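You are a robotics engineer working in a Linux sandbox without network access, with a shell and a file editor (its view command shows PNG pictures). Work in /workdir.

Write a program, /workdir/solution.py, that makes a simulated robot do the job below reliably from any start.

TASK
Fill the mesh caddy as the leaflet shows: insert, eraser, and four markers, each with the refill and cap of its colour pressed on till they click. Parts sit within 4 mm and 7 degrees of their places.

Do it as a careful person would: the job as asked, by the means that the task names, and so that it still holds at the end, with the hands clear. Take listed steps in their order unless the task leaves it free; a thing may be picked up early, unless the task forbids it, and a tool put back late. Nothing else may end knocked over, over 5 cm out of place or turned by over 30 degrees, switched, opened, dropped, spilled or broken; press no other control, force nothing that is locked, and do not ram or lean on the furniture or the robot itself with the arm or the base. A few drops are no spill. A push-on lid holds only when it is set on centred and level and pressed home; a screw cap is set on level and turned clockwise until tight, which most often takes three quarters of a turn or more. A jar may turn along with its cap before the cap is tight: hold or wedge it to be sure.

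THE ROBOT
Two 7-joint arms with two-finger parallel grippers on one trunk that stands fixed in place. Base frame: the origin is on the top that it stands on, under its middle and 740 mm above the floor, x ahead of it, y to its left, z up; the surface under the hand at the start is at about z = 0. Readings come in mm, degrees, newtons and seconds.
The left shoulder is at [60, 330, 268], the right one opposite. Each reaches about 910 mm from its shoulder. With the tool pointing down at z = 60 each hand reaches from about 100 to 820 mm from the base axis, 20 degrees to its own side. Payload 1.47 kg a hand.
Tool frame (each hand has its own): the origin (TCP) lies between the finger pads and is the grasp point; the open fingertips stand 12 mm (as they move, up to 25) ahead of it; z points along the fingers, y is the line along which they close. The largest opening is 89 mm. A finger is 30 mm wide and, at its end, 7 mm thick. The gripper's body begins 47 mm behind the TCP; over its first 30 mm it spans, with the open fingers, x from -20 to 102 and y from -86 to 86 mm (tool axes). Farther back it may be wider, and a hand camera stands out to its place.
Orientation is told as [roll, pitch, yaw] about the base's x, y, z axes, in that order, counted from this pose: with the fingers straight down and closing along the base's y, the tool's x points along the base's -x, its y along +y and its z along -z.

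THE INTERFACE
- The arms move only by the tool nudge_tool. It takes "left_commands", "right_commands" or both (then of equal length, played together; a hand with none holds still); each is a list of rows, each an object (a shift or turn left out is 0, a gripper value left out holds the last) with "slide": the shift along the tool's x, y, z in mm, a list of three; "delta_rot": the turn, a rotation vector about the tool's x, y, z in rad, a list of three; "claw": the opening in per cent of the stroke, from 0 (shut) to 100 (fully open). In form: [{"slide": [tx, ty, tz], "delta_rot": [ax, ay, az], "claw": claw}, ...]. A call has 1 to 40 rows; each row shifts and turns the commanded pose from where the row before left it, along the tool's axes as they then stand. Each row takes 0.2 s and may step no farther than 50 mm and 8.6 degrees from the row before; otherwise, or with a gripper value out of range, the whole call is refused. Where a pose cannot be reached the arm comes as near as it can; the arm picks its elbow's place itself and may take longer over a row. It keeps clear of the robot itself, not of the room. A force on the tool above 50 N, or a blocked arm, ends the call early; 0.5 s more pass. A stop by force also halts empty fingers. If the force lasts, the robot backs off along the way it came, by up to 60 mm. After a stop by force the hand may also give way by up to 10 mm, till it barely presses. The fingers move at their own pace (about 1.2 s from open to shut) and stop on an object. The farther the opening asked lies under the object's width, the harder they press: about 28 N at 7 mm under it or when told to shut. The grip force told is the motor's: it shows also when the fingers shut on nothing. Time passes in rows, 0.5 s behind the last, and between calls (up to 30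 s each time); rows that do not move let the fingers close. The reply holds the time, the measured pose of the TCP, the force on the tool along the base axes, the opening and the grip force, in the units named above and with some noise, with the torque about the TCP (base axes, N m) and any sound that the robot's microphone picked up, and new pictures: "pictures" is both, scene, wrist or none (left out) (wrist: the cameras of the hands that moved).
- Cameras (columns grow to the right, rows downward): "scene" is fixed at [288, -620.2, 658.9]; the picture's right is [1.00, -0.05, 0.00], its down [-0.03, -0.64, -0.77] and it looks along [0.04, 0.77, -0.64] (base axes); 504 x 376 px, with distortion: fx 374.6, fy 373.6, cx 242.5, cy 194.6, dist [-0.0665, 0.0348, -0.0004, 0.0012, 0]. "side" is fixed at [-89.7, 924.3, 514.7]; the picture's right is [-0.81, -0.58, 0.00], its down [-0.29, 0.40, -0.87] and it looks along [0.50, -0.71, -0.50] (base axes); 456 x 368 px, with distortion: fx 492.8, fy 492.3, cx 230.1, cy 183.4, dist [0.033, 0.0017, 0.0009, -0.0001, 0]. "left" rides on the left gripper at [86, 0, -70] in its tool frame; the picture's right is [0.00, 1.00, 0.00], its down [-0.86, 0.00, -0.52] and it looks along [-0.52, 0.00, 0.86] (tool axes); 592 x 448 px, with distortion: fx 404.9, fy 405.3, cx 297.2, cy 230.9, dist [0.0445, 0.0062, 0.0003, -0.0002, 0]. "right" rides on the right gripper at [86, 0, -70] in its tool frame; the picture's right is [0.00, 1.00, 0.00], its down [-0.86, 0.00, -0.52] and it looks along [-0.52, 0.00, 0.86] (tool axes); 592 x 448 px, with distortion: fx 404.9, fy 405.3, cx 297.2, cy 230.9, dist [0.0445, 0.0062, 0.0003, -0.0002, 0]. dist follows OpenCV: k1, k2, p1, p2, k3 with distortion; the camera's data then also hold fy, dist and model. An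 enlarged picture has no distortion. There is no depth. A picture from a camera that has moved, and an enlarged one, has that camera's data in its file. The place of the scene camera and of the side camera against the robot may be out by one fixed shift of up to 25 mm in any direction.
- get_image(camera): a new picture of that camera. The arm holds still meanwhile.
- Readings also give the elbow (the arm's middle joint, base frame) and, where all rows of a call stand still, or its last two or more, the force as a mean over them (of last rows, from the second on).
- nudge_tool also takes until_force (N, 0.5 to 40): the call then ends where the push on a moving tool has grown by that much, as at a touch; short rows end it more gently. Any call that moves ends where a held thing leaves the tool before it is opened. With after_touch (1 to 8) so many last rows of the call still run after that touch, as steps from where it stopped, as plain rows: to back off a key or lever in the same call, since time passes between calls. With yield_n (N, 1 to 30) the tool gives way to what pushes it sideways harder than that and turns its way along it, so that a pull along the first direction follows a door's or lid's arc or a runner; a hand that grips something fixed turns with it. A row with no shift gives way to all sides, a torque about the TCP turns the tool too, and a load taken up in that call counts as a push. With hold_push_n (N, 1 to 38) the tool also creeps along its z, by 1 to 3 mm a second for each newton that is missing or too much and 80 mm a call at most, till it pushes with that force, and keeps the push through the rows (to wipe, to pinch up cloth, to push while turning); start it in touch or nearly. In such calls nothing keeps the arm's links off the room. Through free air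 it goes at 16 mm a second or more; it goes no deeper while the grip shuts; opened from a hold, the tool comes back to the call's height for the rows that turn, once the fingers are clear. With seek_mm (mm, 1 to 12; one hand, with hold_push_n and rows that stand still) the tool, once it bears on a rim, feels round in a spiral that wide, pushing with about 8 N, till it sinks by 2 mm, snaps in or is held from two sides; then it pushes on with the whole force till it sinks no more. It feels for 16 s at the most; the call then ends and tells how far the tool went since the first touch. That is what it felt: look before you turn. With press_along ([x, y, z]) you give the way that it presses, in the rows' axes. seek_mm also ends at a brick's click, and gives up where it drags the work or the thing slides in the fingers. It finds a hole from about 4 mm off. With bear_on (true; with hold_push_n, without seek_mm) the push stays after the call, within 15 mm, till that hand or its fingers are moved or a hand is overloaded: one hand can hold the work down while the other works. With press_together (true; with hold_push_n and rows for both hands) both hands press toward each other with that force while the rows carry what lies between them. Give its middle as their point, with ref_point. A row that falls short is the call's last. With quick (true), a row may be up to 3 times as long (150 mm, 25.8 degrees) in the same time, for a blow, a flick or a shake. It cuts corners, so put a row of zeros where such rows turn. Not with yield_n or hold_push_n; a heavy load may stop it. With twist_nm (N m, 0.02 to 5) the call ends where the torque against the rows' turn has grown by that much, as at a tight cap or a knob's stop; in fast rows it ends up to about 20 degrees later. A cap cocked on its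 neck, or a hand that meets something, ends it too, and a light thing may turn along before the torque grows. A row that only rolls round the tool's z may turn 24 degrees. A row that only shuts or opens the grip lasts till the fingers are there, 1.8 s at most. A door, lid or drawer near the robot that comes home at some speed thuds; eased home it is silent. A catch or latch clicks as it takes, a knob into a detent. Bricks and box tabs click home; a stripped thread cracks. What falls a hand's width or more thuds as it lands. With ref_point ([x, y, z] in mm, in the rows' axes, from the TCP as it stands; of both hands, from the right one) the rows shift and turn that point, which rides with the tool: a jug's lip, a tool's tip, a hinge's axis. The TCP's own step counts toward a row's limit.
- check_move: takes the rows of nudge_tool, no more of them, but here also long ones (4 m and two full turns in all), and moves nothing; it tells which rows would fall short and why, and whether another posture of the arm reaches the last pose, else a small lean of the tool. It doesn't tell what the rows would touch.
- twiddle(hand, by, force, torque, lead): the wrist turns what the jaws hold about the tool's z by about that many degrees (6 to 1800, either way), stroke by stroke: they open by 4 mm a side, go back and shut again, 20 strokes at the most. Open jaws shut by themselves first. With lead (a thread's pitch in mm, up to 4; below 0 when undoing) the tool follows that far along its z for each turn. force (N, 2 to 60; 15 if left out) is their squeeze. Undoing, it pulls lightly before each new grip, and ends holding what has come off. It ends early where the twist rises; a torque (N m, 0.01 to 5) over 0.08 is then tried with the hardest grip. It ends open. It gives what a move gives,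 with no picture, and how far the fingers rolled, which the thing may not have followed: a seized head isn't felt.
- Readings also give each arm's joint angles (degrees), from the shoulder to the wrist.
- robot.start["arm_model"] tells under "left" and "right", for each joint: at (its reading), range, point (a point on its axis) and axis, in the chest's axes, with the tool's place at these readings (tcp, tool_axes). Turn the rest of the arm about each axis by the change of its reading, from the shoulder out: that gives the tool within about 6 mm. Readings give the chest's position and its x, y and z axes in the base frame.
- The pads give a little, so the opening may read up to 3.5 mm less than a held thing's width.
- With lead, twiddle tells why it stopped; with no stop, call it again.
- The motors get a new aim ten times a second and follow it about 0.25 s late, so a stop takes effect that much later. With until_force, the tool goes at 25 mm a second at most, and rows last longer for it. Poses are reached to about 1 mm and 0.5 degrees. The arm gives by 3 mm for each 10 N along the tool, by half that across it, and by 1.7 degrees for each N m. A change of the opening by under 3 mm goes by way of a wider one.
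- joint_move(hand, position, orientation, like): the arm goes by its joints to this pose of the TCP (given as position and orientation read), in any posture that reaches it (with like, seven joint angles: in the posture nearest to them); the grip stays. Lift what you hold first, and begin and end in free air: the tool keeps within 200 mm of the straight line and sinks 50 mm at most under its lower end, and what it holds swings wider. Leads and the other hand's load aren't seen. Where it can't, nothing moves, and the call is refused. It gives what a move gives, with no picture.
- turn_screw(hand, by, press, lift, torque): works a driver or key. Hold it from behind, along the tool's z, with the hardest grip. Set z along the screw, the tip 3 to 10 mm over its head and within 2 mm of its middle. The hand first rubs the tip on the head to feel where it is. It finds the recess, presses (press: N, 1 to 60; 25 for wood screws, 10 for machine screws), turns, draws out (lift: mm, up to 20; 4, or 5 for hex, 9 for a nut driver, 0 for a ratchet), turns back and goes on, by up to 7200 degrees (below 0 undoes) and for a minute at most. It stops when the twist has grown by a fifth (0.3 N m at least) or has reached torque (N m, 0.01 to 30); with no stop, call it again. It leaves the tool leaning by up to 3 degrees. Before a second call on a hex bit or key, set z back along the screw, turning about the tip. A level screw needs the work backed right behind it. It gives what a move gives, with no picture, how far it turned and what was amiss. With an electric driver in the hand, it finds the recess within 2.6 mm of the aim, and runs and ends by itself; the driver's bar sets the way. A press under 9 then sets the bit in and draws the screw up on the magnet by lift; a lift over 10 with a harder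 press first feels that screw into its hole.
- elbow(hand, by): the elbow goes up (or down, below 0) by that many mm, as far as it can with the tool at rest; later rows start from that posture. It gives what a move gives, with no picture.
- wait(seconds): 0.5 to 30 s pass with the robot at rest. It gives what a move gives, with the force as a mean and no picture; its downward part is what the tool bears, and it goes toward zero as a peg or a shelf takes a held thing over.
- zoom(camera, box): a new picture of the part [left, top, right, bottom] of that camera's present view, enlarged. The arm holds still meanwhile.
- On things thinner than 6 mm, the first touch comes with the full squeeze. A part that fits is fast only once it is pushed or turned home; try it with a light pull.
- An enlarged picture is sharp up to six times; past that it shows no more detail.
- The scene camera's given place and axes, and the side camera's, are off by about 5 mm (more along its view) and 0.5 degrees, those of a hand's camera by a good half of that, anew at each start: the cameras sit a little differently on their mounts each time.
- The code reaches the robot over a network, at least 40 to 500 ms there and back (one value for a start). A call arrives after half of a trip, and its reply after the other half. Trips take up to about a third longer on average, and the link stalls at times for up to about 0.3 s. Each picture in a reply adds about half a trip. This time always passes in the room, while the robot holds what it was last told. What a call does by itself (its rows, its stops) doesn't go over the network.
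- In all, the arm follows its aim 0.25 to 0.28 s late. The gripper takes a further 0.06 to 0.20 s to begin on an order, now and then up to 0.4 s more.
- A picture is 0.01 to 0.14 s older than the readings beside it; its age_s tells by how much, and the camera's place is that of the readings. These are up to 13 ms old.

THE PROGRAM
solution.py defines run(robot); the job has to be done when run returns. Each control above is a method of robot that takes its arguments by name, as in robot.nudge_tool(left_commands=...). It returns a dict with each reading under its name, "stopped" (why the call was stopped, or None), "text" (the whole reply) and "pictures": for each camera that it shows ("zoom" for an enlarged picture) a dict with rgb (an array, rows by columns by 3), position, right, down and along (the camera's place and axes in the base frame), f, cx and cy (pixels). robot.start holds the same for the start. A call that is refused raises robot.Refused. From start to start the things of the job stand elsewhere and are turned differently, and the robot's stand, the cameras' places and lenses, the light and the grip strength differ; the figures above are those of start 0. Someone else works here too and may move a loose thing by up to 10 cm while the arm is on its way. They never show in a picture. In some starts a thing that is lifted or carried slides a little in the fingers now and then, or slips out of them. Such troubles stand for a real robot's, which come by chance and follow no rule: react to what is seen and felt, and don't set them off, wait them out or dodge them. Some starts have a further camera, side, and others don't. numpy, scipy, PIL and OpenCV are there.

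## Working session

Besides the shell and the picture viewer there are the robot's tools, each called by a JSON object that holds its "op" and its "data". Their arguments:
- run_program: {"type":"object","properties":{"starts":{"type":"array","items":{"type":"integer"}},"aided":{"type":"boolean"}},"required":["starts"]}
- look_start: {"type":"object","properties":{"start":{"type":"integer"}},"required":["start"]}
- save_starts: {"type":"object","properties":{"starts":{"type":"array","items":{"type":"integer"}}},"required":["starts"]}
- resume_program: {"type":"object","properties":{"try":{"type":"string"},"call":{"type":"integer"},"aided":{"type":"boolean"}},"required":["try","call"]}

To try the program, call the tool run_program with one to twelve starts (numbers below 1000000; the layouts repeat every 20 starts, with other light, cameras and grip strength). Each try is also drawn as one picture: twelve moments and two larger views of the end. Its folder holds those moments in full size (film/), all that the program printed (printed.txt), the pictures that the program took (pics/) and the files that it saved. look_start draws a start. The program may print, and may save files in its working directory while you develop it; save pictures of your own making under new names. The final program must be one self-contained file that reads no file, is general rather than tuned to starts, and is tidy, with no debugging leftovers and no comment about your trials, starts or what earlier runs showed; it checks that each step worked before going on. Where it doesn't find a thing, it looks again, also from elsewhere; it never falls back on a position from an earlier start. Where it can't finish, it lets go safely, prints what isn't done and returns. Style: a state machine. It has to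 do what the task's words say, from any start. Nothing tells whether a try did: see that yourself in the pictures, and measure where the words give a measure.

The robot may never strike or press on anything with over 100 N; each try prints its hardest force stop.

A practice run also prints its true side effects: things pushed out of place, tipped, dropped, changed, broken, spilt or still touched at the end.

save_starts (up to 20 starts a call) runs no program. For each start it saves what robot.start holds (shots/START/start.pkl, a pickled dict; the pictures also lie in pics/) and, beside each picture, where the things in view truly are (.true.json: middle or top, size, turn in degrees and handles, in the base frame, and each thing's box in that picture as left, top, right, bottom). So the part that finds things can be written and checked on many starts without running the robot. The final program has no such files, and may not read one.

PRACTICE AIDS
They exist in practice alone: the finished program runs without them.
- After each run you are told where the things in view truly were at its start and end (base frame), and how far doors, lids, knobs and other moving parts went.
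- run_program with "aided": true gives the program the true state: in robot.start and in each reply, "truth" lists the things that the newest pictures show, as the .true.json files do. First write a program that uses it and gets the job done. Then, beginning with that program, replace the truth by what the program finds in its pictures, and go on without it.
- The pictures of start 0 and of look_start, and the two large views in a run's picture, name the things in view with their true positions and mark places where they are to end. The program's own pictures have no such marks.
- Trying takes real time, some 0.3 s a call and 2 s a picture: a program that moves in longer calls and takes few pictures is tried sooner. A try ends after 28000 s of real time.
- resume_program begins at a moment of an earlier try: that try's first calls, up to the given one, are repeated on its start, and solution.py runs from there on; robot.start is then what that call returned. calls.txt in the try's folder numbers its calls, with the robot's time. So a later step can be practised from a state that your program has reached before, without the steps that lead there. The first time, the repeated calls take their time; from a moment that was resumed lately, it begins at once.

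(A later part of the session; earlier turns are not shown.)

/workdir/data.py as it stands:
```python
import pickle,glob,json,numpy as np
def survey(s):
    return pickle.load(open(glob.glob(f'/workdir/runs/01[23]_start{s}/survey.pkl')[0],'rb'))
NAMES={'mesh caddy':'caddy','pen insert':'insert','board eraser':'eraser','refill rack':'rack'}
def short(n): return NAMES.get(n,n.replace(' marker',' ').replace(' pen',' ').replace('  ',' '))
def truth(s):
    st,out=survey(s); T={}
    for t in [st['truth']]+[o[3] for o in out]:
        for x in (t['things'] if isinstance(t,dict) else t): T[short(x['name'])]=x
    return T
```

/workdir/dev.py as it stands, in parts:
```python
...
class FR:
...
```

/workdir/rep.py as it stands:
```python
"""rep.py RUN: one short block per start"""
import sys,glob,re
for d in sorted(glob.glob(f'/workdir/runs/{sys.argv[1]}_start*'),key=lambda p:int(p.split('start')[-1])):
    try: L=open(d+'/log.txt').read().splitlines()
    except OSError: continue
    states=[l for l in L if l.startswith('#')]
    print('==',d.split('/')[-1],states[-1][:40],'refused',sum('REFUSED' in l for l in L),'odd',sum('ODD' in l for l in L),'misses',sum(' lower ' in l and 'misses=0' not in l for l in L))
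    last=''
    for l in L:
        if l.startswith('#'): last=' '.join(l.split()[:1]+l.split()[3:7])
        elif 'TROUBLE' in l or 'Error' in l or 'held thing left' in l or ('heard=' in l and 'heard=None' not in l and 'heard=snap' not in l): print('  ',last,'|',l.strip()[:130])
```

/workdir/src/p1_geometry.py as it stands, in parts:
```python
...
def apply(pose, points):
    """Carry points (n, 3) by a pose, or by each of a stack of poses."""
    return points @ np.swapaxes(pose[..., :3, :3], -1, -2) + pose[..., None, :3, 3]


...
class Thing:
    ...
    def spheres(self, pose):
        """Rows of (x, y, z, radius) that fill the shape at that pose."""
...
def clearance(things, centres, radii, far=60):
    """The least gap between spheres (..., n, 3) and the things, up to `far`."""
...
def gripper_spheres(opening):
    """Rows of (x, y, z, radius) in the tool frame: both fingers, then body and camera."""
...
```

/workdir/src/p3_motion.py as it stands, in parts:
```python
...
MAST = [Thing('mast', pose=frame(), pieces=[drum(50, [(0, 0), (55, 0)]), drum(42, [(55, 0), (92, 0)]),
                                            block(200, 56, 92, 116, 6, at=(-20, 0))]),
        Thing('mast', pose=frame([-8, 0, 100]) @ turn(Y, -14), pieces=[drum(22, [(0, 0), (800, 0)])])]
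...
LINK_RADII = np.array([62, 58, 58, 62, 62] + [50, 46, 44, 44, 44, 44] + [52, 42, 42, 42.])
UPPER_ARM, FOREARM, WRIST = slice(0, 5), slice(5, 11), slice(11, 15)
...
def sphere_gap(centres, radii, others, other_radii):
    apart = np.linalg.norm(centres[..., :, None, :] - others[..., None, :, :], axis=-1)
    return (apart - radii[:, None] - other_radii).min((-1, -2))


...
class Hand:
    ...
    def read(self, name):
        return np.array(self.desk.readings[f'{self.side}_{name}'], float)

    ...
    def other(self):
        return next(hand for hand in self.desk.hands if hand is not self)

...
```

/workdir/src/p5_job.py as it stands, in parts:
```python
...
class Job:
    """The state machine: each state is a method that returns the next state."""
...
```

{"op": "run_program", "data": {"starts": [0,1,2,4,5,6,7,8,9,10,11,12], "aided": true}}

```text
start 0: the program ran to its end; ended at 1195 s after 697 calls; force stops 0; side effects: none; picture: runs/020_start0/film.png
truly, at the start (base frame, mm): mesh caddy middle [378.0, 79.0, 22.0], turned 40.0 degrees; pen insert middle [274.0, -200.0, 26.0], turned 177.0 degrees; board eraser middle [378.0, 556.0, 16.0], turned 22.0 degrees; black marker barrel middle [359.0, 315.0, 10.0], turned 102.0 degrees; red marker barrel middle [304.0, 459.0, 10.0], turned 106.0 degrees; blue marker barrel middle [294.0, 234.0, 10.0], turned 67.0 degrees; green marker barrel middle [266.0, 378.0, 10.0], turned 87.0 degrees; black refill middle [451.0, -144.0, 51.0], turned -85.0 degrees; black pen cap middle [222.0, 140.0, 23.0], turned 90.0 degrees; red refill middle [444.0, -60.0, 51.0], turned -85.0 degrees; red pen cap middle [237.0, 68.0, 23.0], turned -52.0 degrees; blue refill middle [455.0, -186.0,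 51.0], turned -85.0 degrees; blue pen cap middle [388.0, -273.0, 23.0], turned -37.0 degrees; green refill middle [448.0, -102.0, 51.0], turned -85.0 degrees; green pen cap middle [126.0, 34.0, 23.0], turned -62.0 degrees; leaflet middle [614.0, 150.0, 133.0], turned -87.0 degrees
truly, at the end (base frame, mm): mesh caddy middle [378.0, 79.0, 22.0], turned 40.0 degrees; pen insert middle [358.0, 105.0, 30.0], turned -139.0 degrees; board eraser middle [397.0, 57.0, 20.0], turned -140.0 degrees; black marker barrel middle [317.0, 71.0, 52.0], turned 86.0 degrees; red marker barrel middle [345.0, 92.0, 52.0], turned 86.0 degrees; blue marker barrel middle [371.0, 115.0, 52.0], turned 56.0 degrees; green marker barrel middle [397.0, 140.0, 52.0], turned 146.0 degrees; black refill middle [317.0, 71.0, 80.0], turned -49.0 degrees; black pen cap middle [317.0, 71.0, 112.0], turned 73.0 degrees; red refill middle [345.0, 92.0, 80.0], turned -59.0 degrees; red pen cap middle [345.0, 92.0, 112.0], turned -175.0 degrees; blue refill middle [371.0, 115.0, 80.0], turned 39.0 degrees; blue pen cap middle [371.0, 115.0, 112.0], turned 3.0 degrees; green refill middle [397.0, 140.0, 80.0], turned -140.0 degrees; green pen cap middle [397.0, 140.0, 112.0], turned -50.0 degrees
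The caddy is filled.

start 1: the program ran to its end; ended at 1260 s after 911 calls; force stops 0; side effects: none; picture: runs/020_start1/film.png
truly, at the start (base frame, mm): mesh caddy middle [361.0, -16.0, 22.0], turned 44.0 degrees; pen insert middle [375.0, -240.0, 26.0], turned 77.0 degrees; board eraser middle [171.0, 399.0, 16.0], turned -180.0 degrees; black marker barrel middle [265.0, 211.0, 10.0], turned 101.0 degrees; red marker barrel middle [324.0, 338.0, 10.0], turned 113.0 degrees; blue marker barrel middle [208.0, 139.0, 10.0], turned 89.0 degrees; green marker barrel middle [398.0, 188.0, 10.0], turned 88.0 degrees; black refill middle [259.0, -274.0, 51.0], turned -82.0 degrees; black pen cap middle [193.0, -274.0, 23.0], turned -93.0 degrees; red refill middle [247.0, -191.0, 51.0], turned -82.0 degrees; red pen cap middle [77.0, -197.0, 23.0], turned 76.0 degrees; blue refill middle [265.0, -315.0, 51.0], turned -82.0 degrees; blue pen cap middle [171.0, 13.0, 23.0], turned 94.0 degrees; green refill middle [253.0, -232.0, 51.0], turned -82.0 degrees; green pen cap middle [389.0, -444.0, 23.0], turned -116.0 degrees; index card box middle [585.0, -440.0, 45.0], turned -95.0 degrees
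truly, at the end (base frame, mm): mesh caddy middle [361.0, -16.0, 22.0], turned 44.0 degrees; pen insert middle [338.0, 8.0, 30.0], turned 45.0 degrees; board eraser middle [171.0, 399.0, 16.0], turned -180.0 degrees; black marker barrel middle [299.0, -32.0, 52.0], turned 60.0 degrees; red marker barrel middle [326.0, -5.0, 52.0], turned -135.0 degrees; blue marker barrel middle [351.0, 20.0, 52.0], turned -121.0 degrees; green marker barrel middle [376.0, 46.0, 52.0], turned -103.0 degrees; black refill middle [299.0, -32.0, 80.0], turned -46.0 degrees; black pen cap middle [299.0, -32.0, 112.0], turned -16.0 degrees; red pen cap middle [326.0, -5.0, 112.0], turned 60.0 degrees; blue refill middle [351.0, 20.0, 80.0], turned -15.0 degrees; blue pen cap middle [351.0, 20.0, 112.0], turned 109.0 degrees; green pen cap middle [376.0, 46.0, 112.0], turned -54.0 degrees
Setback: the right arm finds no way to the work.
Setback: the right arm finds no way to the work.
Setback: the left arm finds no way to the work.
Setback: the left arm finds no way to the work.
Setback: the left arm finds no way to the work.
Setback: the left arm finds no way to the work.
Setback: the left arm finds no way to the work.
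Setback: the left arm finds no way to the work.
Setback: the left arm finds no way to the work.
Setback: the left arm finds no way to the work.
Setback: the left arm finds no way to the work.
Not done: eraser.

start 2: the program ran to its end; ended at 1856 s after 1226 calls; force stops 0; side effects: none; picture: runs/020_start2/film.png
truly, at the start (base frame, mm): mesh caddy middle [327.0, -63.0, 22.0], turned 105.0 degrees; pen insert middle [429.0, -271.0, 26.0], turned -86.0 degrees; board eraser middle [452.0, 212.0, 16.0], turned 138.0 degrees; black marker barrel middle [285.0, 154.0, 10.0], turned 89.0 degrees; red marker barrel middle [336.0, 327.0, 10.0], turned 112.0 degrees; blue marker barrel middle [280.0, 94.0, 10.0], turned 110.0 degrees; green marker barrel middle [297.0, 244.0, 10.0], turned 102.0 degrees; black refill middle [341.0, -279.0, 51.0], turned -84.0 degrees; black pen cap middle [172.0, -325.0, 11.0], turned 74.0 degrees; red refill middle [332.0, -195.0, 51.0], turned -84.0 degrees; red pen cap middle [426.0, -455.0, 23.0], turned -133.0 degrees; blue refill middle [345.0, -320.0, 51.0], turned -84.0 degrees; blue pen cap middle [201.0, -261.0, 23.0], turned 118.0 degrees; green refill middle [337.0, -237.0, 51.0], turned -84.0 degrees; green pen cap middle [135.0, -88.0, 23.0], turned -128.0 degrees; refill rack middle [339.0, -258.0, 18.0], turned -84.0 degrees
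truly, at the end (base frame, mm): mesh caddy middle [327.0, -63.0, 22.0], turned 105.0 degrees; pen insert middle [294.0, -73.0, 30.0], turned -75.0 degrees; board eraser middle [356.0, -55.0, 20.0], turned 105.0 degrees; black marker barrel middle [308.0, -126.0, 52.0], turned -134.0 degrees; red marker barrel middle [298.0, -91.0, 52.0], turned -104.0 degrees; blue marker barrel middle [289.0, -55.0, 52.0], turned -105.0 degrees; green marker barrel middle [280.0, -20.0, 52.0], turned -104.0 degrees; black refill middle [308.0, -126.0, 80.0], turned -44.0 degrees; black pen cap middle [308.0, -126.0, 112.0], turned 135.0 degrees; red refill middle [298.0, -91.0, 80.0], turned -69.0 degrees; red pen cap middle [298.0, -91.0, 112.0], turned -72.0 degrees; blue refill middle [289.0, -55.0, 80.0], turned -76.0 degrees; blue pen cap middle [289.0, -55.0, 112.0], turned 57.0 degrees; green refill middle [280.0, -20.0, 80.0], turned -90.0 degrees; green pen cap middle [280.0, -20.0, 112.0], turned 176.0 degrees
Setback: the left arm finds no way to the work.
Setback: the left arm finds no way to the work.
Setback: the left hand was held up.
Setback: the left arm finds no way to the work.
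Setback: the caddy is not where it was.
Setback: the caddy is not where it was.
Setback: the caddy is not where it was.
Setback: the caddy is not where it was.
Setback: the caddy is not where it was.
Setback: the caddy is not where it was.
Setback: the caddy is not where it was.
Setback: the caddy is not where it was.
Setback: the caddy is not where it was.
Not done: eraser.

start 4: the program ran to its end; ended at 1093 s after 686 calls; force stops 0; side effects: none; picture: runs/020_start4/film.png
truly, at the start (base frame, mm): mesh caddy middle [270.0, 8.0, 22.0], turned 82.0 degrees; pen insert middle [467.0, -136.0, 26.0], turned 89.0 degrees; board eraser middle [486.0, 26.0, 16.0], turned 127.0 degrees; black marker barrel middle [346.0, 202.0, 10.0], turned 90.0 degrees; red marker barrel middle [417.0, 377.0, 10.0], turned 68.0 degrees; blue marker barrel middle [357.0, 148.0, 10.0], turned 90.0 degrees; green marker barrel middle [351.0, 268.0, 10.0], turned 72.0 degrees; black refill middle [349.0, -229.0, 51.0], turned -93.0 degrees; black pen cap middle [109.0, -133.0, 23.0], turned -28.0 degrees; red refill middle [354.0, -145.0, 51.0], turned -93.0 degrees; red pen cap middle [274.0, -280.0, 23.0], turned -83.0 degrees; blue refill middle [347.0, -271.0, 51.0], turned -93.0 degrees; blue pen cap middle [322.0, -441.0, 23.0], turned -79.0 degrees; green refill middle [351.0, -187.0, 51.0], turned -93.0 degrees; green pen cap middle [280.0, -323.0, 23.0], turned 88.0 degrees; refill rack middle [350.0, -208.0, 18.0], turned -93.0 degrees
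truly, at the end (base frame, mm): mesh caddy middle [270.0, 8.0, 22.0], turned 82.0 degrees; pen insert middle [237.0, 13.0, 30.0], turned -97.0 degrees; board eraser middle [299.0, 5.0, 20.0], turned 83.0 degrees; black marker barrel middle [229.0, -41.0, 52.0], turned 107.0 degrees; red marker barrel middle [234.0, -7.0, 52.0], turned -113.0 degrees; blue marker barrel middle [240.0, 29.0, 52.0], turned -139.0 degrees; green marker barrel middle [243.0, 66.0, 52.0], turned -128.0 degrees; black refill middle [229.0, -41.0, 80.0], turned -59.0 degrees; black pen cap middle [229.0, -41.0, 112.0], turned -8.0 degrees; red refill middle [234.0, -7.0, 80.0], turned -55.0 degrees; red pen cap middle [234.0, -7.0, 112.0], turned -17.0 degrees; blue refill middle [240.0, 29.0, 80.0], turned -109.0 degrees; blue pen cap middle [240.0, 29.0, 112.0], turned 11.0 degrees; green refill middle [243.0, 66.0, 80.0], turned -97.0 degrees; green pen cap middle [243.0, 66.0, 112.0], turned 152.0 degrees
Setback: the green cap is not where it was.
The caddy is filled.

start 5: the program ran to its end; ended at 1357 s after 765 calls; force stops 0; side effects: none; picture: runs/020_start5/film.png
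truly, at the start (base frame, mm): mesh caddy middle [430.0, 103.0, 22.0], turned -69.0 degrees; pen insert middle [235.0, 140.0, 26.0], turned -153.0 degrees; board eraser middle [511.0, 359.0, 16.0], turned 32.0 degrees; black marker barrel middle [445.0, 258.0, 10.0], turned 102.0 degrees; red marker barrel middle [289.0, 448.0, 10.0], turned 105.0 degrees; blue marker barrel middle [278.0, 271.0, 10.0], turned 96.0 degrees; green marker barrel middle [237.0, 351.0, 10.0], turned 110.0 degrees; black refill middle [343.0, -172.0, 51.0], turned -94.0 degrees; black pen cap middle [127.0, -212.0, 23.0], turned -37.0 degrees; red refill middle [349.0, -88.0, 51.0], turned -94.0 degrees; red pen cap middle [485.0, -167.0, 23.0], turned -36.0 degrees; blue refill middle [340.0, -214.0, 51.0], turned -94.0 degrees; blue pen cap middle [164.0, -113.0, 23.0], turned -2.0 degrees; green refill middle [346.0, -130.0, 51.0], turned -94.0 degrees; green pen cap middle [439.0, -94.0, 23.0], turned -90.0 degrees; refill rack middle [345.0, -151.0, 18.0], turned -94.0 degrees
truly, at the end (base frame, mm): mesh caddy middle [430.0, 103.0, 22.0], turned -69.0 degrees; pen insert middle [460.0, 112.0, 30.0], turned 111.0 degrees; board eraser middle [402.0, 92.0, 20.0], turned -70.0 degrees; black marker barrel middle [441.0, 162.0, 52.0], turned -54.0 degrees; red marker barrel middle [453.0, 128.0, 52.0], turned -84.0 degrees; blue marker barrel middle [467.0, 94.0, 52.0], turned -84.0 degrees; green marker barrel middle [478.0, 62.0, 52.0], turned 96.0 degrees; black refill middle [441.0, 162.0, 80.0], turned -70.0 degrees; black pen cap middle [441.0, 162.0, 112.0], turned 59.0 degrees; red refill middle [453.0, 128.0, 80.0], turned -72.0 degrees; red pen cap middle [453.0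, 128.0, 112.0], turned -17.0 degrees; blue refill middle [467.0, 94.0, 80.0], turned -68.0 degrees; blue pen cap middle [467.0, 94.0, 112.0], turned -145.0 degrees; green refill middle [478.0, 62.0, 80.0], turned -84.0 degrees; green pen cap middle [478.0, 62.0, 112.0], turned -90.0 degrees
Setback: the left hand was held up.
Setback: the insert is not where it was.
Setback: the black barrel has slid in the fingers.
The caddy is filled.

start 6: the program ran to its end; ended at 1362 s after 787 calls; force stops 0; side effects: none; picture: runs/020_start6/film.png
truly, at the start (base frame, mm): mesh caddy middle [382.0, -21.0, 22.0], turned -78.0 degrees; pen insert middle [447.0, -259.0, 26.0], turned -86.0 degrees; board eraser middle [511.0, 240.0, 16.0], turned 61.0 degrees; black marker barrel middle [265.0, 220.0, 10.0], turned 101.0 degrees; red marker barrel middle [287.0, 361.0, 10.0], turned 113.0 degrees; blue marker barrel middle [216.0, 116.0, 10.0], turned 75.0 degrees; green marker barrel middle [325.0, 288.0, 10.0], turned 75.0 degrees; black refill middle [350.0, -266.0, 51.0], turned -90.0 degrees; black pen cap middle [167.0, -296.0, 23.0], turned 107.0 degrees; red refill middle [350.0, -182.0, 51.0], turned -90.0 degrees; red pen cap middle [178.0, -224.0, 23.0], turned 118.0 degrees; blue refill middle [350.0, -308.0, 51.0], turned -90.0 degrees; blue pen cap middle [285.0, -273.0, 23.0], turned 56.0 degrees; green refill middle [350.0, -224.0, 51.0], turned -90.0 degrees; green pen cap middle [440.0, -141.0, 23.0], turned -16.0 degrees; refill rack middle [350.0, -245.0, 18.0], turned -90.0 degrees
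truly, at the end (base frame, mm): mesh caddy middle [382.0, -21.0, 22.0], turned -78.0 degrees; pen insert middle [414.0, -12.0, 30.0], turned -78.0 degrees; board eraser middle [355.0, -26.0, 20.0], turned -78.0 degrees; black marker barrel middle [403.0, 41.0, 52.0], turned -92.0 degrees; red marker barrel middle [409.0, 5.0, 52.0], turned -92.0 degrees; blue marker barrel middle [417.0, -30.0, 52.0], turned -48.0 degrees; green marker barrel middle [425.0, -66.0, 52.0], turned -93.0 degrees; black refill middle [403.0, 41.0, 80.0], turned -78.0 degrees; black pen cap middle [403.0, 41.0, 112.0], turned 166.0 degrees; red refill middle [409.0, 5.0, 80.0], turned -99.0 degrees; red pen cap middle [409.0, 5.0, 112.0], turned -3.0 degrees; blue refill middle [417.0, -30.0, 80.0], turned -48.0 degrees; blue pen cap middle [417.0, -30.0, 112.0], turned -22.0 degrees; green refill middle [425.0, -66.0, 80.0], turned -63.0 degrees; green pen cap middle [425.0, -66.0, 112.0], turned -19.0 degrees
Setback: the insert has slid in the fingers.
Setback: the insert has slid in the fingers.
Setback: the insert has slid in the fingers.
Setback: the green barrel has slid in the fingers.
The caddy is filled.

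start 7: the program ran to its end; ended at 997 s after 659 calls; force stops 0; side effects: none; picture: runs/020_start7/film.png
truly, at the start (base frame, mm): mesh caddy middle [278.0, 17.0, 22.0], turned 61.0 degrees; pen insert middle [296.0, -175.0, 26.0], turned 167.0 degrees; board eraser middle [576.0, 242.0, 16.0], turned -101.0 degrees; black marker barrel middle [218.0, 220.0, 10.0], turned 97.0 degrees; red marker barrel middle [318.0, 345.0, 10.0], turned 108.0 degrees; blue marker barrel middle [367.0, 193.0, 10.0], turned 90.0 degrees; green marker barrel middle [417.0, 286.0, 10.0], turned 92.0 degrees; black refill middle [424.0, -254.0, 51.0], turned -98.0 degrees; black pen cap middle [466.0, -77.0, 23.0], turned 25.0 degrees; red refill middle [435.0, -171.0, 51.0], turned -98.0 degrees; red pen cap middle [404.0, 12.0, 23.0], turned 148.0 degrees; blue refill middle [418.0, -296.0, 51.0], turned -98.0 degrees; blue pen cap middle [128.0, -241.0, 23.0], turned -94.0 degrees; green refill middle [430.0, -213.0, 51.0], turned -98.0 degrees; green pen cap middle [263.0, -312.0, 23.0], turned -155.0 degrees; refill rack middle [427.0, -233.0, 18.0], turned -98.0 degrees
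truly, at the end (base frame, mm): mesh caddy middle [277.0, 17.0, 22.0], turned 61.0 degrees; pen insert middle [249.0, 32.0, 30.0], turned -119.0 degrees; board eraser middle [303.0, 3.0, 20.0], turned -119.0 degrees; black marker barrel middle [223.0, -15.0, 52.0], turned 166.0 degrees; red marker barrel middle [238.0, 16.0, 52.0], turned -134.0 degrees; blue marker barrel middle [257.0, 47.0, 52.0], turned -134.0 degrees; green marker barrel middle [274.0, 80.0, 52.0], turned -135.0 degrees; black refill middle [223.0, -15.0, 80.0], turned -45.0 degrees; black pen cap middle [223.0, -15.0, 112.0], turned 39.0 degrees; red refill middle [238.0, 16.0, 80.0], turned -52.0 degrees; red pen cap middle [238.0, 16.0, 112.0], turned 164.0 degrees; blue refill middle [257.0, 47.0, 80.0], turned -143.0 degrees; blue pen cap middle [257.0, 47.0, 112.0], turned -93.0 degrees; green refill middle [274.0, 80.0, 80.0], turned -136.0 degrees; green pen cap middle [274.0, 80.0, 112.0], turned -99.0 degrees
The caddy is filled.

start 8: the program ran to its end; ended at 970 s after 667 calls; force stops 0; side effects: none; picture: runs/020_start8/film.png
truly, at the start (base frame, mm): mesh caddy middle [399.0, -167.0, 22.0], turned 170.0 degrees; pen insert middle [226.0, -508.0, 26.0], turned 130.0 degrees; board eraser middle [479.0, 223.0, 16.0], turned -152.0 degrees; black marker barrel middle [392.0, 114.0, 10.0], turned 81.0 degrees; red marker barrel middle [297.0, 225.0, 10.0], turned 85.0 degrees; blue marker barrel middle [214.0, -25.0, 10.0], turned 115.0 degrees; green marker barrel middle [238.0, 144.0, 10.0], turned 107.0 degrees; black refill middle [407.0, -413.0, 51.0], turned -85.0 degrees; black pen cap middle [367.0, -20.0, 23.0], turned 155.0 degrees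; red refill middle [399.0, -329.0, 51.0], turned -85.0 degrees; red pen cap middle [322.0, -410.0, 23.0], turned 78.0 degrees; blue refill middle [411.0, -455.0, 51.0], turned -85.0 degrees; blue pen cap middle [438.0, 51.0, 23.0], turned 91.0 degrees; green refill middle [403.0, -371.0, 51.0], turned -85.0 degrees; green pen cap middle [479.0, -320.0, 23.0], turned -37.0 degrees; refill rack middle [405.0, -392.0, 18.0], turned -85.0 degrees
truly, at the end (base frame, mm): mesh caddy middle [399.0, -167.0, 22.0], turned 170.0 degrees; pen insert middle [393.0, -200.0, 30.0], turned 170.0 degrees; board eraser middle [403.0, -139.0, 20.0], turned -10.0 degrees; black marker barrel middle [445.0, -211.0, 52.0], turned -85.0 degrees; red marker barrel middle [411.0, -204.0, 52.0], turned 19.0 degrees; blue marker barrel middle [375.0, -199.0, 52.0], turned 6.0 degrees; green marker barrel middle [339.0, -190.0, 52.0], turned 5.0 degrees; black refill middle [445.0, -211.0, 80.0], turned -11.0 degrees; black pen cap middle [445.0, -211.0, 112.0], turned 130.0 degrees; red refill middle [411.0, -204.0, 80.0], turned -22.0 degrees; red pen cap middle [411.0, -204.0, 112.0], turned 112.0 degrees; blue refill middle [375.0, -199.0, 80.0], turned -40.0 degrees; blue pen cap middle [375.0, -199.0, 112.0], turned 66.0 degrees; green refill middle [339.0, -190.0, 80.0], turned -56.0 degrees; green pen cap middle [339.0, -190.0, 112.0], turned 104.0 degrees
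The caddy is filled.

start 9: the program ran to its end; ended at 1116 s after 697 calls; force stops 0; side effects: none; picture: runs/020_start9/film.png
truly, at the start (base frame, mm): mesh caddy middle [198.0, -78.0, 22.0], turned 5.0 degrees; pen insert middle [453.0, -219.0, 26.0], turned -113.0 degrees; board eraser middle [461.0, 317.0, 16.0], turned -176.0 degrees; black marker barrel middle [379.0, 215.0, 10.0], turned 100.0 degrees; red marker barrel middle [197.0, 314.0, 10.0], turned 115.0 degrees; blue marker barrel middle [327.0, 154.0, 10.0], turned 80.0 degrees; green marker barrel middle [206.0, 227.0, 10.0], turned 82.0 degrees; black refill middle [340.0, -280.0, 51.0], turned -68.0 degrees; black pen cap middle [336.0, -31.0, 23.0], turned -54.0 degrees; red refill middle [309.0, -202.0, 51.0], turned -68.0 degrees; red pen cap middle [416.0, 59.0, 23.0], turned -161.0 degrees; blue refill middle [356.0, -319.0, 51.0], turned -68.0 degrees; blue pen cap middle [243.0, 73.0, 23.0], turned -11.0 degrees; green refill middle [324.0, -241.0, 51.0], turned -68.0 degrees; green pen cap middle [241.0, -310.0, 23.0], turned -100.0 degrees; leaflet middle [628.0, 32.0, 133.0], turned -93.0 degrees
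truly, at the end (base frame, mm): mesh caddy middle [198.0, -78.0, 22.0], turned 5.0 degrees; pen insert middle [195.0, -45.0, 30.0], turned -175.0 degrees; board eraser middle [202.0, -107.0, 20.0], turned -175.0 degrees; black marker barrel middle [142.0, -51.0, 52.0], turned 49.0 degrees; red marker barrel middle [177.0, -46.0, 52.0], turned 37.0 degrees; blue marker barrel middle [212.0, -44.0, 52.0], turned 30.0 degrees; green marker barrel middle [249.0, -41.0, 52.0], turned -121.0 degrees; black refill middle [142.0, -51.0, 80.0], turned -55.0 degrees; black pen cap middle [142.0, -51.0, 112.0], turned -22.0 degrees; red refill middle [177.0, -46.0, 80.0], turned -76.0 degrees; red pen cap middle [177.0, -46.0, 112.0], turned -155.0 degrees; blue refill middle [212.0, -44.0, 80.0], turned -11.0 degrees; blue pen cap middle [212.0, -44.0, 112.0], turned -35.0 degrees; green refill middle [249.0, -41.0, 80.0], turned -11.0 degrees; green pen cap middle [249.0, -41.0, 112.0], turned -96.0 degrees
The caddy is filled.

start 10: the program ran to its end; ended at 2338 s after 1247 calls; force stops 0; side effects: none; picture: runs/020_start10/film.png
truly, at the start (base frame, mm): mesh caddy middle [381.0, -21.0, 22.0], turned 108.0 degrees; pen insert middle [454.0, -236.0, 26.0], turned 91.0 degrees; board eraser middle [443.0, 256.0, 16.0], turned 108.0 degrees; black marker barrel middle [307.0, 213.0, 10.0], turned 73.0 degrees; red marker barrel middle [251.0, 339.0, 10.0], turned 72.0 degrees; blue marker barrel middle [189.0, 20.0, 10.0], turned 100.0 degrees; green marker barrel middle [335.0, 274.0, 10.0], turned 93.0 degrees; black refill middle [366.0, -316.0, 51.0], turned -84.0 degrees; black pen cap middle [210.0, -371.0, 23.0], turned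 -168.0 degrees; red refill middle [357.0, -232.0, 51.0], turned -84.0 degrees; red pen cap middle [142.0, -72.0, 23.0], turned -95.0 degrees; blue refill middle [371.0, -358.0, 51.0], turned -84.0 degrees; blue pen cap middle [252.0, 159.0, 23.0], turned -6.0 degrees; green refill middle [362.0, -274.0, 51.0], turned -84.0 degrees; green pen cap middle [223.0, -121.0, 23.0], turned -170.0 degrees; board magnet box middle [635.0, 420.0, 30.0], turned -83.0 degrees
truly, at the end (base frame, mm): mesh caddy middle [382.0, -19.0, 22.0], turned 109.0 degrees; pen insert middle [351.0, -31.0, 30.0], turned 110.0 degrees; board eraser middle [408.0, -8.0, 20.0], turned 110.0 degrees; black marker barrel middle [370.0, -82.0, 52.0], turned -114.0 degrees; red marker barrel middle [357.0, -49.0, 52.0], turned -103.0 degrees; blue marker barrel middle [344.0, -16.0, 52.0], turned -103.0 degrees; green marker barrel middle [332.0, 18.0, 52.0], turned -101.0 degrees; black refill middle [370.0, -82.0, 80.0], turned -39.0 degrees; black pen cap middle [370.0, -82.0, 112.0], turned 154.0 degrees; red refill middle [357.0, -49.0, 80.0], turned -52.0 degrees; red pen cap middle [357.0, -49.0, 112.0], turned -74.0 degrees; blue refill middle [344.0, -16.0, 80.0], turned -70.0 degrees; blue pen cap middle [344.0, -16.0, 112.0], turned -17.0 degrees; green refill middle [332.0, 18.0, 80.0], turned -71.0 degrees; green pen cap middle [332.0, 18.0, 112.0], turned -133.0 degrees
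Setback: the caddy is not where it was.
Setback: the caddy is not where it was.
Setback: the caddy is not where it was.
Setback: the eraser does not go into the caddy.
Setback: the eraser does not go into the caddy.
Setback: the caddy is not where it was.
Setback: the caddy is nowhere to be seen.
Setback: the caddy is not where it was.
Setback: the caddy is not where it was.
Not done: eraser.

start 11: the program ran to its end; ended at 1044 s after 667 calls; force stops 0; side effects: none; picture: runs/020_start11/film.png
truly, at the start (base frame, mm): mesh caddy middle [352.0, -66.0, 22.0], turned 166.0 degrees; pen insert middle [439.0, -272.0, 26.0], turned 59.0 degrees; board eraser middle [134.0, 68.0, 16.0], turned -145.0 degrees; black marker barrel middle [275.0, 106.0, 10.0], turned 84.0 degrees; red marker barrel middle [257.0, 242.0, 10.0], turned 103.0 degrees; blue marker barrel middle [433.0, 68.0, 10.0], turned 77.0 degrees; green marker barrel middle [389.0, 168.0, 10.0], turned 106.0 degrees; black refill middle [326.0, -304.0, 51.0], turned -91.0 degrees; black pen cap middle [235.0, -392.0, 23.0], turned -147.0 degrees; red refill middle [327.0, -220.0, 51.0], turned -91.0 degrees; red pen cap middle [112.0, -420.0, 23.0], turned 45.0 degrees; blue refill middle [325.0, -346.0, 51.0], turned -91.0 degrees; blue pen cap middle [420.0, -498.0, 23.0], turned -44.0 degrees; green refill middle [326.0, -262.0, 51.0], turned -91.0 degrees; leaflet middle [640.0, -65.0, 133.0], turned -95.0 degrees; refill rack middle [326.0, -283.0, 18.0], turned -91.0 degrees
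truly, at the end (base frame, mm): mesh caddy middle [352.0, -66.0, 22.0], turned 166.0 degrees; pen insert middle [345.0, -98.0, 30.0], turned 167.0 degrees; board eraser middle [359.0, -38.0, 20.0], turned 166.0 degrees; black marker barrel middle [396.0, -109.0, 52.0], turned 30.0 degrees; red marker barrel middle [363.0, -102.0, 52.0], turned 31.0 degrees; blue marker barrel middle [327.0, -95.0, 52.0], turned -29.0 degrees; green marker barrel middle [292.0, -87.0, 52.0], turned 31.0 degrees; black refill middle [396.0, -109.0, 80.0], turned 179.0 degrees; black pen cap middle [396.0, -109.0, 112.0], turned -146.0 degrees; red refill middle [363.0, -102.0, 80.0], turned -121.0 degrees; red pen cap middle [362.0, -102.0, 112.0], turned -88.0 degrees; blue refill middle [327.0, -95.0, 80.0], turned -89.0 degrees; blue pen cap middle [327.0, -95.0, 112.0], turned 48.0 degrees; green refill middle [292.0, -87.0, 80.0], turned -119.0 degrees; green pen cap middle [292.0, -87.0, 112.0], turned 38.0 degrees
The caddy is filled.

start 12: the program ran to its end; ended at 975 s after 699 calls; force stops 0; side effects: none; picture: runs/020_start12/film.png
truly, at the start (base frame, mm): mesh caddy middle [355.0, 30.0, 22.0], turned -152.0 degrees; pen insert middle [75.0, -155.0, 26.0], turned -91.0 degrees; board eraser middle [370.0, 426.0, 16.0], turned -6.0 degrees; black marker barrel middle [332.0, 208.0, 10.0], turned 98.0 degrees; red marker barrel middle [239.0, 339.0, 10.0], turned 112.0 degrees; blue marker barrel middle [371.0, 159.0, 10.0], turned 88.0 degrees; green marker barrel middle [451.0, 288.0, 10.0], turned 90.0 degrees; black refill middle [269.0, -229.0, 51.0], turned -88.0 degrees; black pen cap middle [443.0, -126.0, 23.0], turned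 18.0 degrees; red refill middle [266.0, -145.0, 51.0], turned -88.0 degrees; red pen cap middle [394.0, -124.0, 23.0], turned -89.0 degrees; blue refill middle [271.0, -271.0, 51.0], turned -88.0 degrees; blue pen cap middle [161.0, 144.0, 23.0], turned -31.0 degrees; green refill middle [268.0, -187.0, 51.0], turned -88.0 degrees; green pen cap middle [190.0, -265.0, 23.0], turned -131.0 degrees; leaflet middle [614.0, -11.0, 133.0], turned -90.0 degrees
truly, at the end (base frame, mm): mesh caddy middle [355.0, 30.0, 22.0], turned -152.0 degrees; pen insert middle [369.0, 0.0, 30.0], turned 28.0 degrees; board eraser middle [343.0, 55.0, 20.0], turned 28.0 degrees; black marker barrel middle [417.0, 27.0, 52.0], turned 73.0 degrees; red marker barrel middle [386.0, 9.0, 52.0], turned 28.0 degrees; blue marker barrel middle [353.0, -9.0, 52.0], turned 43.0 degrees; green marker barrel middle [321.0, -26.0, 52.0], turned 43.0 degrees; black refill middle [417.0, 27.0, 80.0], turned -137.0 degrees; black pen cap middle [417.0, 27.0, 112.0], turned 31.0 degrees; red refill middle [386.0, 9.0, 80.0], turned -91.0 degrees; red pen cap middle [386.0, 9.0, 112.0], turned -76.0 degrees; blue refill middle [353.0, -9.0, 80.0], turned -74.0 degrees; blue pen cap middle [353.0, -9.0, 112.0], turned -68.0 degrees; green refill middle [321.0, -26.0, 80.0], turned -93.0 degrees; green pen cap middle [321.0, -26.0, 112.0], turned 46.0 degrees
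The caddy is filled.
```

```bash
cd /workdir
python3 rep.py 020; ls runs/020_start0
```

```text
== 020_start0 #693 t=1188.0 r=1083 finish eraser left  refused 1 odd 13 misses 1
== 020_start1 #810 t=1253.0 r=1171 give_up eraser left refused 98 odd 5 misses 0
   #623 carry black cap right | TROUBLE the right arm finds no way to the work
   #624 carry black cap right | TROUBLE the right arm finds no way to the work
   #667 approach eraser left w=88.5 | TROUBLE the left arm finds no way to the work
   #683 approach eraser left w=88.3 | TROUBLE the left arm finds no way to the work
   #702 approach eraser left w=88.5 | TROUBLE the left arm finds no way to the work
   #718 approach eraser left w=88.4 | TROUBLE the left arm finds no way to the work
   #736 approach eraser left w=88.4 | TROUBLE the left arm finds no way to the work
   #752 approach eraser left w=88.3 | TROUBLE the left arm finds no way to the work
   #769 approach eraser left w=88.6 | TROUBLE the left arm finds no way to the work
   #787 approach eraser left w=88.4 | TROUBLE the left arm finds no way to the work
   #803 approach eraser left w=88.4 | TROUBLE the left arm finds no way to the work
== 020_start2 #1155 t=1838.5 r=1684 put_down eraser le refused 65 odd 9 misses 0
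   #494 approach blue cap left | TROUBLE the left arm finds no way to the work
   #509 approach blue cap left | TROUBLE the left arm finds no way to the work
   #543 lift blue cap left | TROUBLE the left hand was held up
   #545 put_down blue cap left | TROUBLE the left arm finds no way to the work
   #709 carry eraser left w=50.1 | TROUBLE the caddy is not where it was
   #774 carry eraser left w=49.9 | TROUBLE the caddy is not where it was
   #827 carry eraser left w=49.9 | TROUBLE the caddy is not where it was
   #880 carry eraser left w=50.3 | TROUBLE the caddy is not where it was
   #936 carry eraser left w=49.8 | TROUBLE the caddy is not where it was
   #993 carry eraser left w=49.9 | TROUBLE the caddy is not where it was
   #1042 carry eraser left w=50.0 | TROUBLE the caddy is not where it was
   #1099 carry eraser left w=49.7 | TROUBLE the caddy is not where it was
   #1151 carry eraser left w=50.1 | TROUBLE the caddy is not where it was
   #1155 put_down eraser left w=50.1 | TROUBLE the left arm finds no way to the work
== 020_start4 #683 t=1086.2 r=1029 finish eraser right refused 0 odd 4 misses 1
   #453 approach green cap right | TROUBLE the green cap is not where it was
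== 020_start5 #762 t=1350.5 r=1232 finish eraser left  refused 0 odd 9 misses 0
   #80 lift insert left w=46.2 | #82 nudge_tool t=156.0 stopped=stopped in row 6 (left hand): the held thing left the tool; the commanded pose is now the measured 
   #80 lift insert left w=46.2 | TROUBLE the left hand was held up
   #324 align black barrel left | TROUBLE the insert is not where it was
   #337 carry black barrel left | TROUBLE the black barrel has slid in the fingers
== 020_start6 #785 t=1355.8 r=1214 finish eraser left  refused 0 odd 11 misses 0
   #78 carry insert right w=45.9 | TROUBLE the insert has slid in the fingers
   #116 carry insert right w=45.8 | TROUBLE the insert has slid in the fingers
   #159 carry insert right w=46.3 | TROUBLE the insert has slid in the fingers
   #279 carry green barrel left | TROUBLE the green barrel has slid in the fingers
== 020_start7 #656 t=989.5 r=994 finish eraser left w= refused 0 odd 3 misses 0
== 020_start8 #665 t=964.7 r=976 finish eraser left w= refused 0 odd 5 misses 0
== 020_start9 #688 t=1110.1 r=1050 finish eraser left  refused 7 odd 5 misses 0
== 020_start10 #1240 t=2321.1 r=2313 put_down eraser le refused 1 odd 15 misses 22
   #644 carry eraser left w=50.2 | TROUBLE the caddy is not where it was
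   #696 carry eraser left w=49.9 | TROUBLE the caddy is not where it was
   #748 carry eraser left w=50.0 | TROUBLE the caddy is not where it was
   #914 lower eraser left w=50.0 | TROUBLE the eraser does not go into the caddy
   #1060 lower eraser left w=50.0 | TROUBLE the eraser does not go into the caddy
   #1101 carry eraser left w=49.9 | TROUBLE the caddy is not where it was
   #1105 survey eraser left w=49.9 | TROUBLE the caddy is nowhere to be seen
   #1180 carry eraser left w=50.1 | TROUBLE the caddy is not where it was
   #1236 carry eraser left w=50.0 | TROUBLE the caddy is not where it was
   #1240 put_down eraser left w=50.0 | TROUBLE the left arm finds no way to the work
== 020_start11 #665 t=1037.9 r=1019 finish eraser right refused 0 odd 5 misses 0
== 020_start12 #683 t=970.6 r=956 finish eraser left w= refused 13 odd 5 misses 0
calls.txt
film
film.png
log.txt
pics
printed.txt
snaps.pkl
solution.py
views.pkl
```

```bash
cd /workdir && cat > /tmp/j.py <<'E'
exec(open('/workdir/dev.py').read())
np.set_printoptions(linewidth=200,suppress=True)
def comps(h,postures,spheres):
    tools,links=h.arm.links(postures); hand,radii=apply(tools,spheres[:,:3]),spheres[:,3]
    outer=np.concatenate([links[:,5:],hand],1); orad=np.r_[LINK_RADII[5:],radii]
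    f=lambda th,c,r: clearance(th,c,r,200)
    return np.c_[f([h.arm.column],links[:,5:],LINK_RADII[5:]),f([h.arm.column],hand,radii),f(MAST,outer,orad),f(MAST,links[:,:5],LINK_RADII[:5]),f([h.other.arm.column],outer,orad),
      sphere_gap(outer[:,5:],orad[5:],links[:,:3],LINK_RADII[:3]-8),sphere_gap(hand,radii,links[:,FOREARM],LINK_RADII[FOREARM])]
for run in sys.argv[1:]:
    start,snaps,moves=pickle.load(open(f'/workdir/runs/{run}/snaps.pkl','rb'))
    r=FR(); r.start={**start,**snaps[0]['readings']}; job=Job(r); H={h.side:h for h in job.desk.hands}; seen=set()
    print(run,'cols: own col(link,hand), mast(outer,upper), other col, own upper, forearm')
    for n,k,b,a in moves:
        if a is not None: continue
        h=H[k['hand']]; q0=np.array(b[k['hand']+'_joint angles']); q1=np.array(k['like'])
        key=tuple((q1/8).round())
        if key in seen: continue
        seen.add(key)
        if len(seen)>7: break
        Q=np.linspace(q0,q1,25); c=comps(h,Q,gripper_spheres(b[k['hand']+'_width']))
        print(n,k['hand'][0],q0.round().astype(int),q1.round().astype(int),np.round(k['position']).astype(int),'end',c[-1].round().astype(int),'min',c.min(0).round().astype(int))
E
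python3 /tmp/j.py 020_start1 020_start2 020_start9 020_start12 020_start0 020_start10; grep -h TEXT runs/020_*/log.txt | sed 's/.*(row/(row/' | cut -c1-90 | sed 's/[0-9.]\+/N/g' | sort | uniq -c
```

```text
020_start1 cols: own col(link,hand), mast(outer,upper), other col, own upper, forearm
608 r [-13 -25  24 128 -98 -26   3] [ -45  -51   35  155 -152  -72    3] [ 193 -273  200] end [ 95  45 103  85 200  40  64] min [ 95  45 103  85 200  40  64]
624 r [ 78 -40 -25 142 106 -28 -56] [ 66 -29 -14 135  54  16 -24] [383  59 451] end [200 200 200 200 200 217 119] min [200 200 200 200 200 197  98]
624 r [ 78 -40 -25 142 106 -28 -56] [ 62 -35 -17 143  69  -1 -44] [455 -51 437] end [200 200 200 200 200 194 112] min [200 200 200 200 200 194  98]
624 r [ 78 -40 -25 142 106 -28 -56] [ 72 -28 -17 140  67  -1 -27] [409  36 405] end [200 200 200 200 200 201 115] min [200 200 200 200 200 197  98]
624 r [ 78 -40 -25 142 106 -28 -56] [  76  -32  -12  137   54   16 -108] [281 111 452] end [200 200 200 200 200 211 113] min [200 200 200 200 200 197  98]
624 r [ 78 -40 -25 142 106 -28 -56] [ 60 -12 -13 128  51  20 -41] [433  87 363] end [200 200 200 200 200 231 117] min [200 200 200 200 200 197  98]
624 r [ 78 -40 -25 142 106 -28 -56] [ 69 -29 -13 134  51   9  -7] [377  76 483] end [200 200 200 200 200 222 121] min [200 200 200 200 200 197  98]
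020_start2 cols: own col(link,hand), mast(outer,upper), other col, own upper, forearm
427 r [ -18  -37    1  154 -113  -20  104] [ -37  -30    0  158 -166  -61  109] [ 184 -344  174] end [ 65  34 200 164 200  27  72] min [ 65  34 200 164 200  27  72]
494 l [ 56 -10   2 131   0  60 -17] [71 29  0 84 16 69 81] [ 207 -260  199] end [200 200 200 187  93 293 100] min [200 200 189 187  93 227 100]
494 l [ 56 -10   2 131   0  60 -17] [71 25  0 90 17 63 95] [ 206 -258  199] end [200 200 200 192  93 287 103] min [200 200 188 192  93 227 103]
494 l [ 56 -10   2 131   0  60 -17] [71 33  0 77 15 76 68] [ 207 -261  199] end [200 200 200 180  88 299  98] min [200 200 189 180  88 227  98]
494 l [ 56 -10   2 131   0  60 -17] [71 37  0 70 13 82 55] [ 207 -263  199] end [200 200 197 172  85 304  96] min [200 200 189 172  85 227  96]
494 l [ 56 -10   2 131   0  60 -17] [72 41  0 62 10 88 42] [ 207 -265  199] end [200 200 190 163  73 308  95] min [200 200 189 163  73 227  95]
494 l [ 56 -10   2 131   0  60 -17] [ 74  18   0 103  10  46 144] [ 202 -255  199] end [200 200 186 200  77 270 116] min [200 200 186 200  77 227 108]
020_start9 cols: own col(link,hand), mast(outer,upper), other col, own upper, forearm
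245 l [  25   -4  -15  121 -121  -29  -11] [ 57 -11 -10 117 -78  29 -23] [501 -64 462] end [200 200 200 200 200 251 120] min [200 200 200 200 200 243 101]
245 l [  25   -4  -15  121 -121  -29  -11] [ 49 -11  -7 127 -90   8 -22] [459 -74 378] end [200 200 200 200 200 234 118] min [200 200 200 200 200 234 101]
245 l [  25   -4  -15  121 -121  -29  -11] [ 115  -49  -35  161  -72   44 -106] [166 -32 233] end [147 181 100 200 200 124 110] min [147 181 100 200 200 124 101]
245 l [  25   -4  -15  121 -121  -29  -11] [ 53   3  -8 116 -74  27 -24] [526 -86 326] end [200 200 200 200 200 252 120] min [200 200 200 200 200 243 101]
245 l [  25   -4  -15  121 -121  -29  -11] [ 50  -6 -13 116 -90   7 -25] [521 -71 438] end [200 200 200 200 200 252 117] min [200 200 200 200 200 243 101]
245 l [  25   -4  -15  121 -121  -29  -11] [ 41  -4 -11 122 -93   7 -26] [549  -9 353] end [200 200 200 200 200 242 117] min [200 200 200 200 200 242 101]
020_start12 cols: own col(link,hand), mast(outer,upper), other col, own upper, forearm
198 l [  27    4  -17  110 -131  -34  -19] [ 48  -3  -9 112 -93  17 -36] [549 -65 444] end [200 200 200 200 200 258 117] min [200 200 200 200 200 253  98]
198 l [  27    4  -17  110 -131  -34  -19] [ 66  -9   0 137 -61  59 -64] [369   6 232] end [200 200 162 200 200 212 106] min [200 200 162 200 200 212  98]
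198 l [  27    4  -17  110 -131  -34  -19] [ 68   9   0 114 -46  83 -52] [373  -3 232] end [200 200 200 200 200 255  96] min [200 200 200 200 200 253  96]
198 l [  27    4  -17  110 -131  -34  -19] [ 60 -17   0 146 -69  44 -72] [368  11 232] end [200 200 159 200 200 181 111] min [200 200 159 200 200 181  98]
198 l [  27    4  -17  110 -131  -34  -19] [ 43   3 -12 107 -93   6 -26] [596 -52 425] end [200 200 200 200 200 266 117] min [200 200 200 200 200 253  98]
198 l [  27    4  -17  110 -131  -34  -19] [ 53   3  -8 104 -87  31 -31] [569 -91 449] end [200 200 200 200 200 269 119] min [200 200 200 200 200 253  98]
198 l [  27    4  -17  110 -131  -34  -19] [  43    3  -13  123 -103   -3  -33] [515 -29 253] end [200 200 200 200 200 239 113] min [200 200 200 200 200 239  98]
020_start0 cols: own col(link,hand), mast(outer,upper), other col, own upper, forearm
198 r [  51   35    4   80   28   75 -112] [ 54  -6   0 137 125  17  46] [365  97 229] end [200 200 200 200 200 211 116] min [200 200 200 200 171 211  98]
020_start10 cols: own col(link,hand), mast(outer,upper), other col, own upper, forearm
196 l [-12  -9  24 123 130 -41  35] [  5 -20  13 129  97   4  55] [585 212 430] end [200 200 200 200 200 230 112] min [200 200 200 200 200 229  91]
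      1     TEXT ] right_width: N right_grasp_force: N right_joint angles: [-N, -N, -N
```

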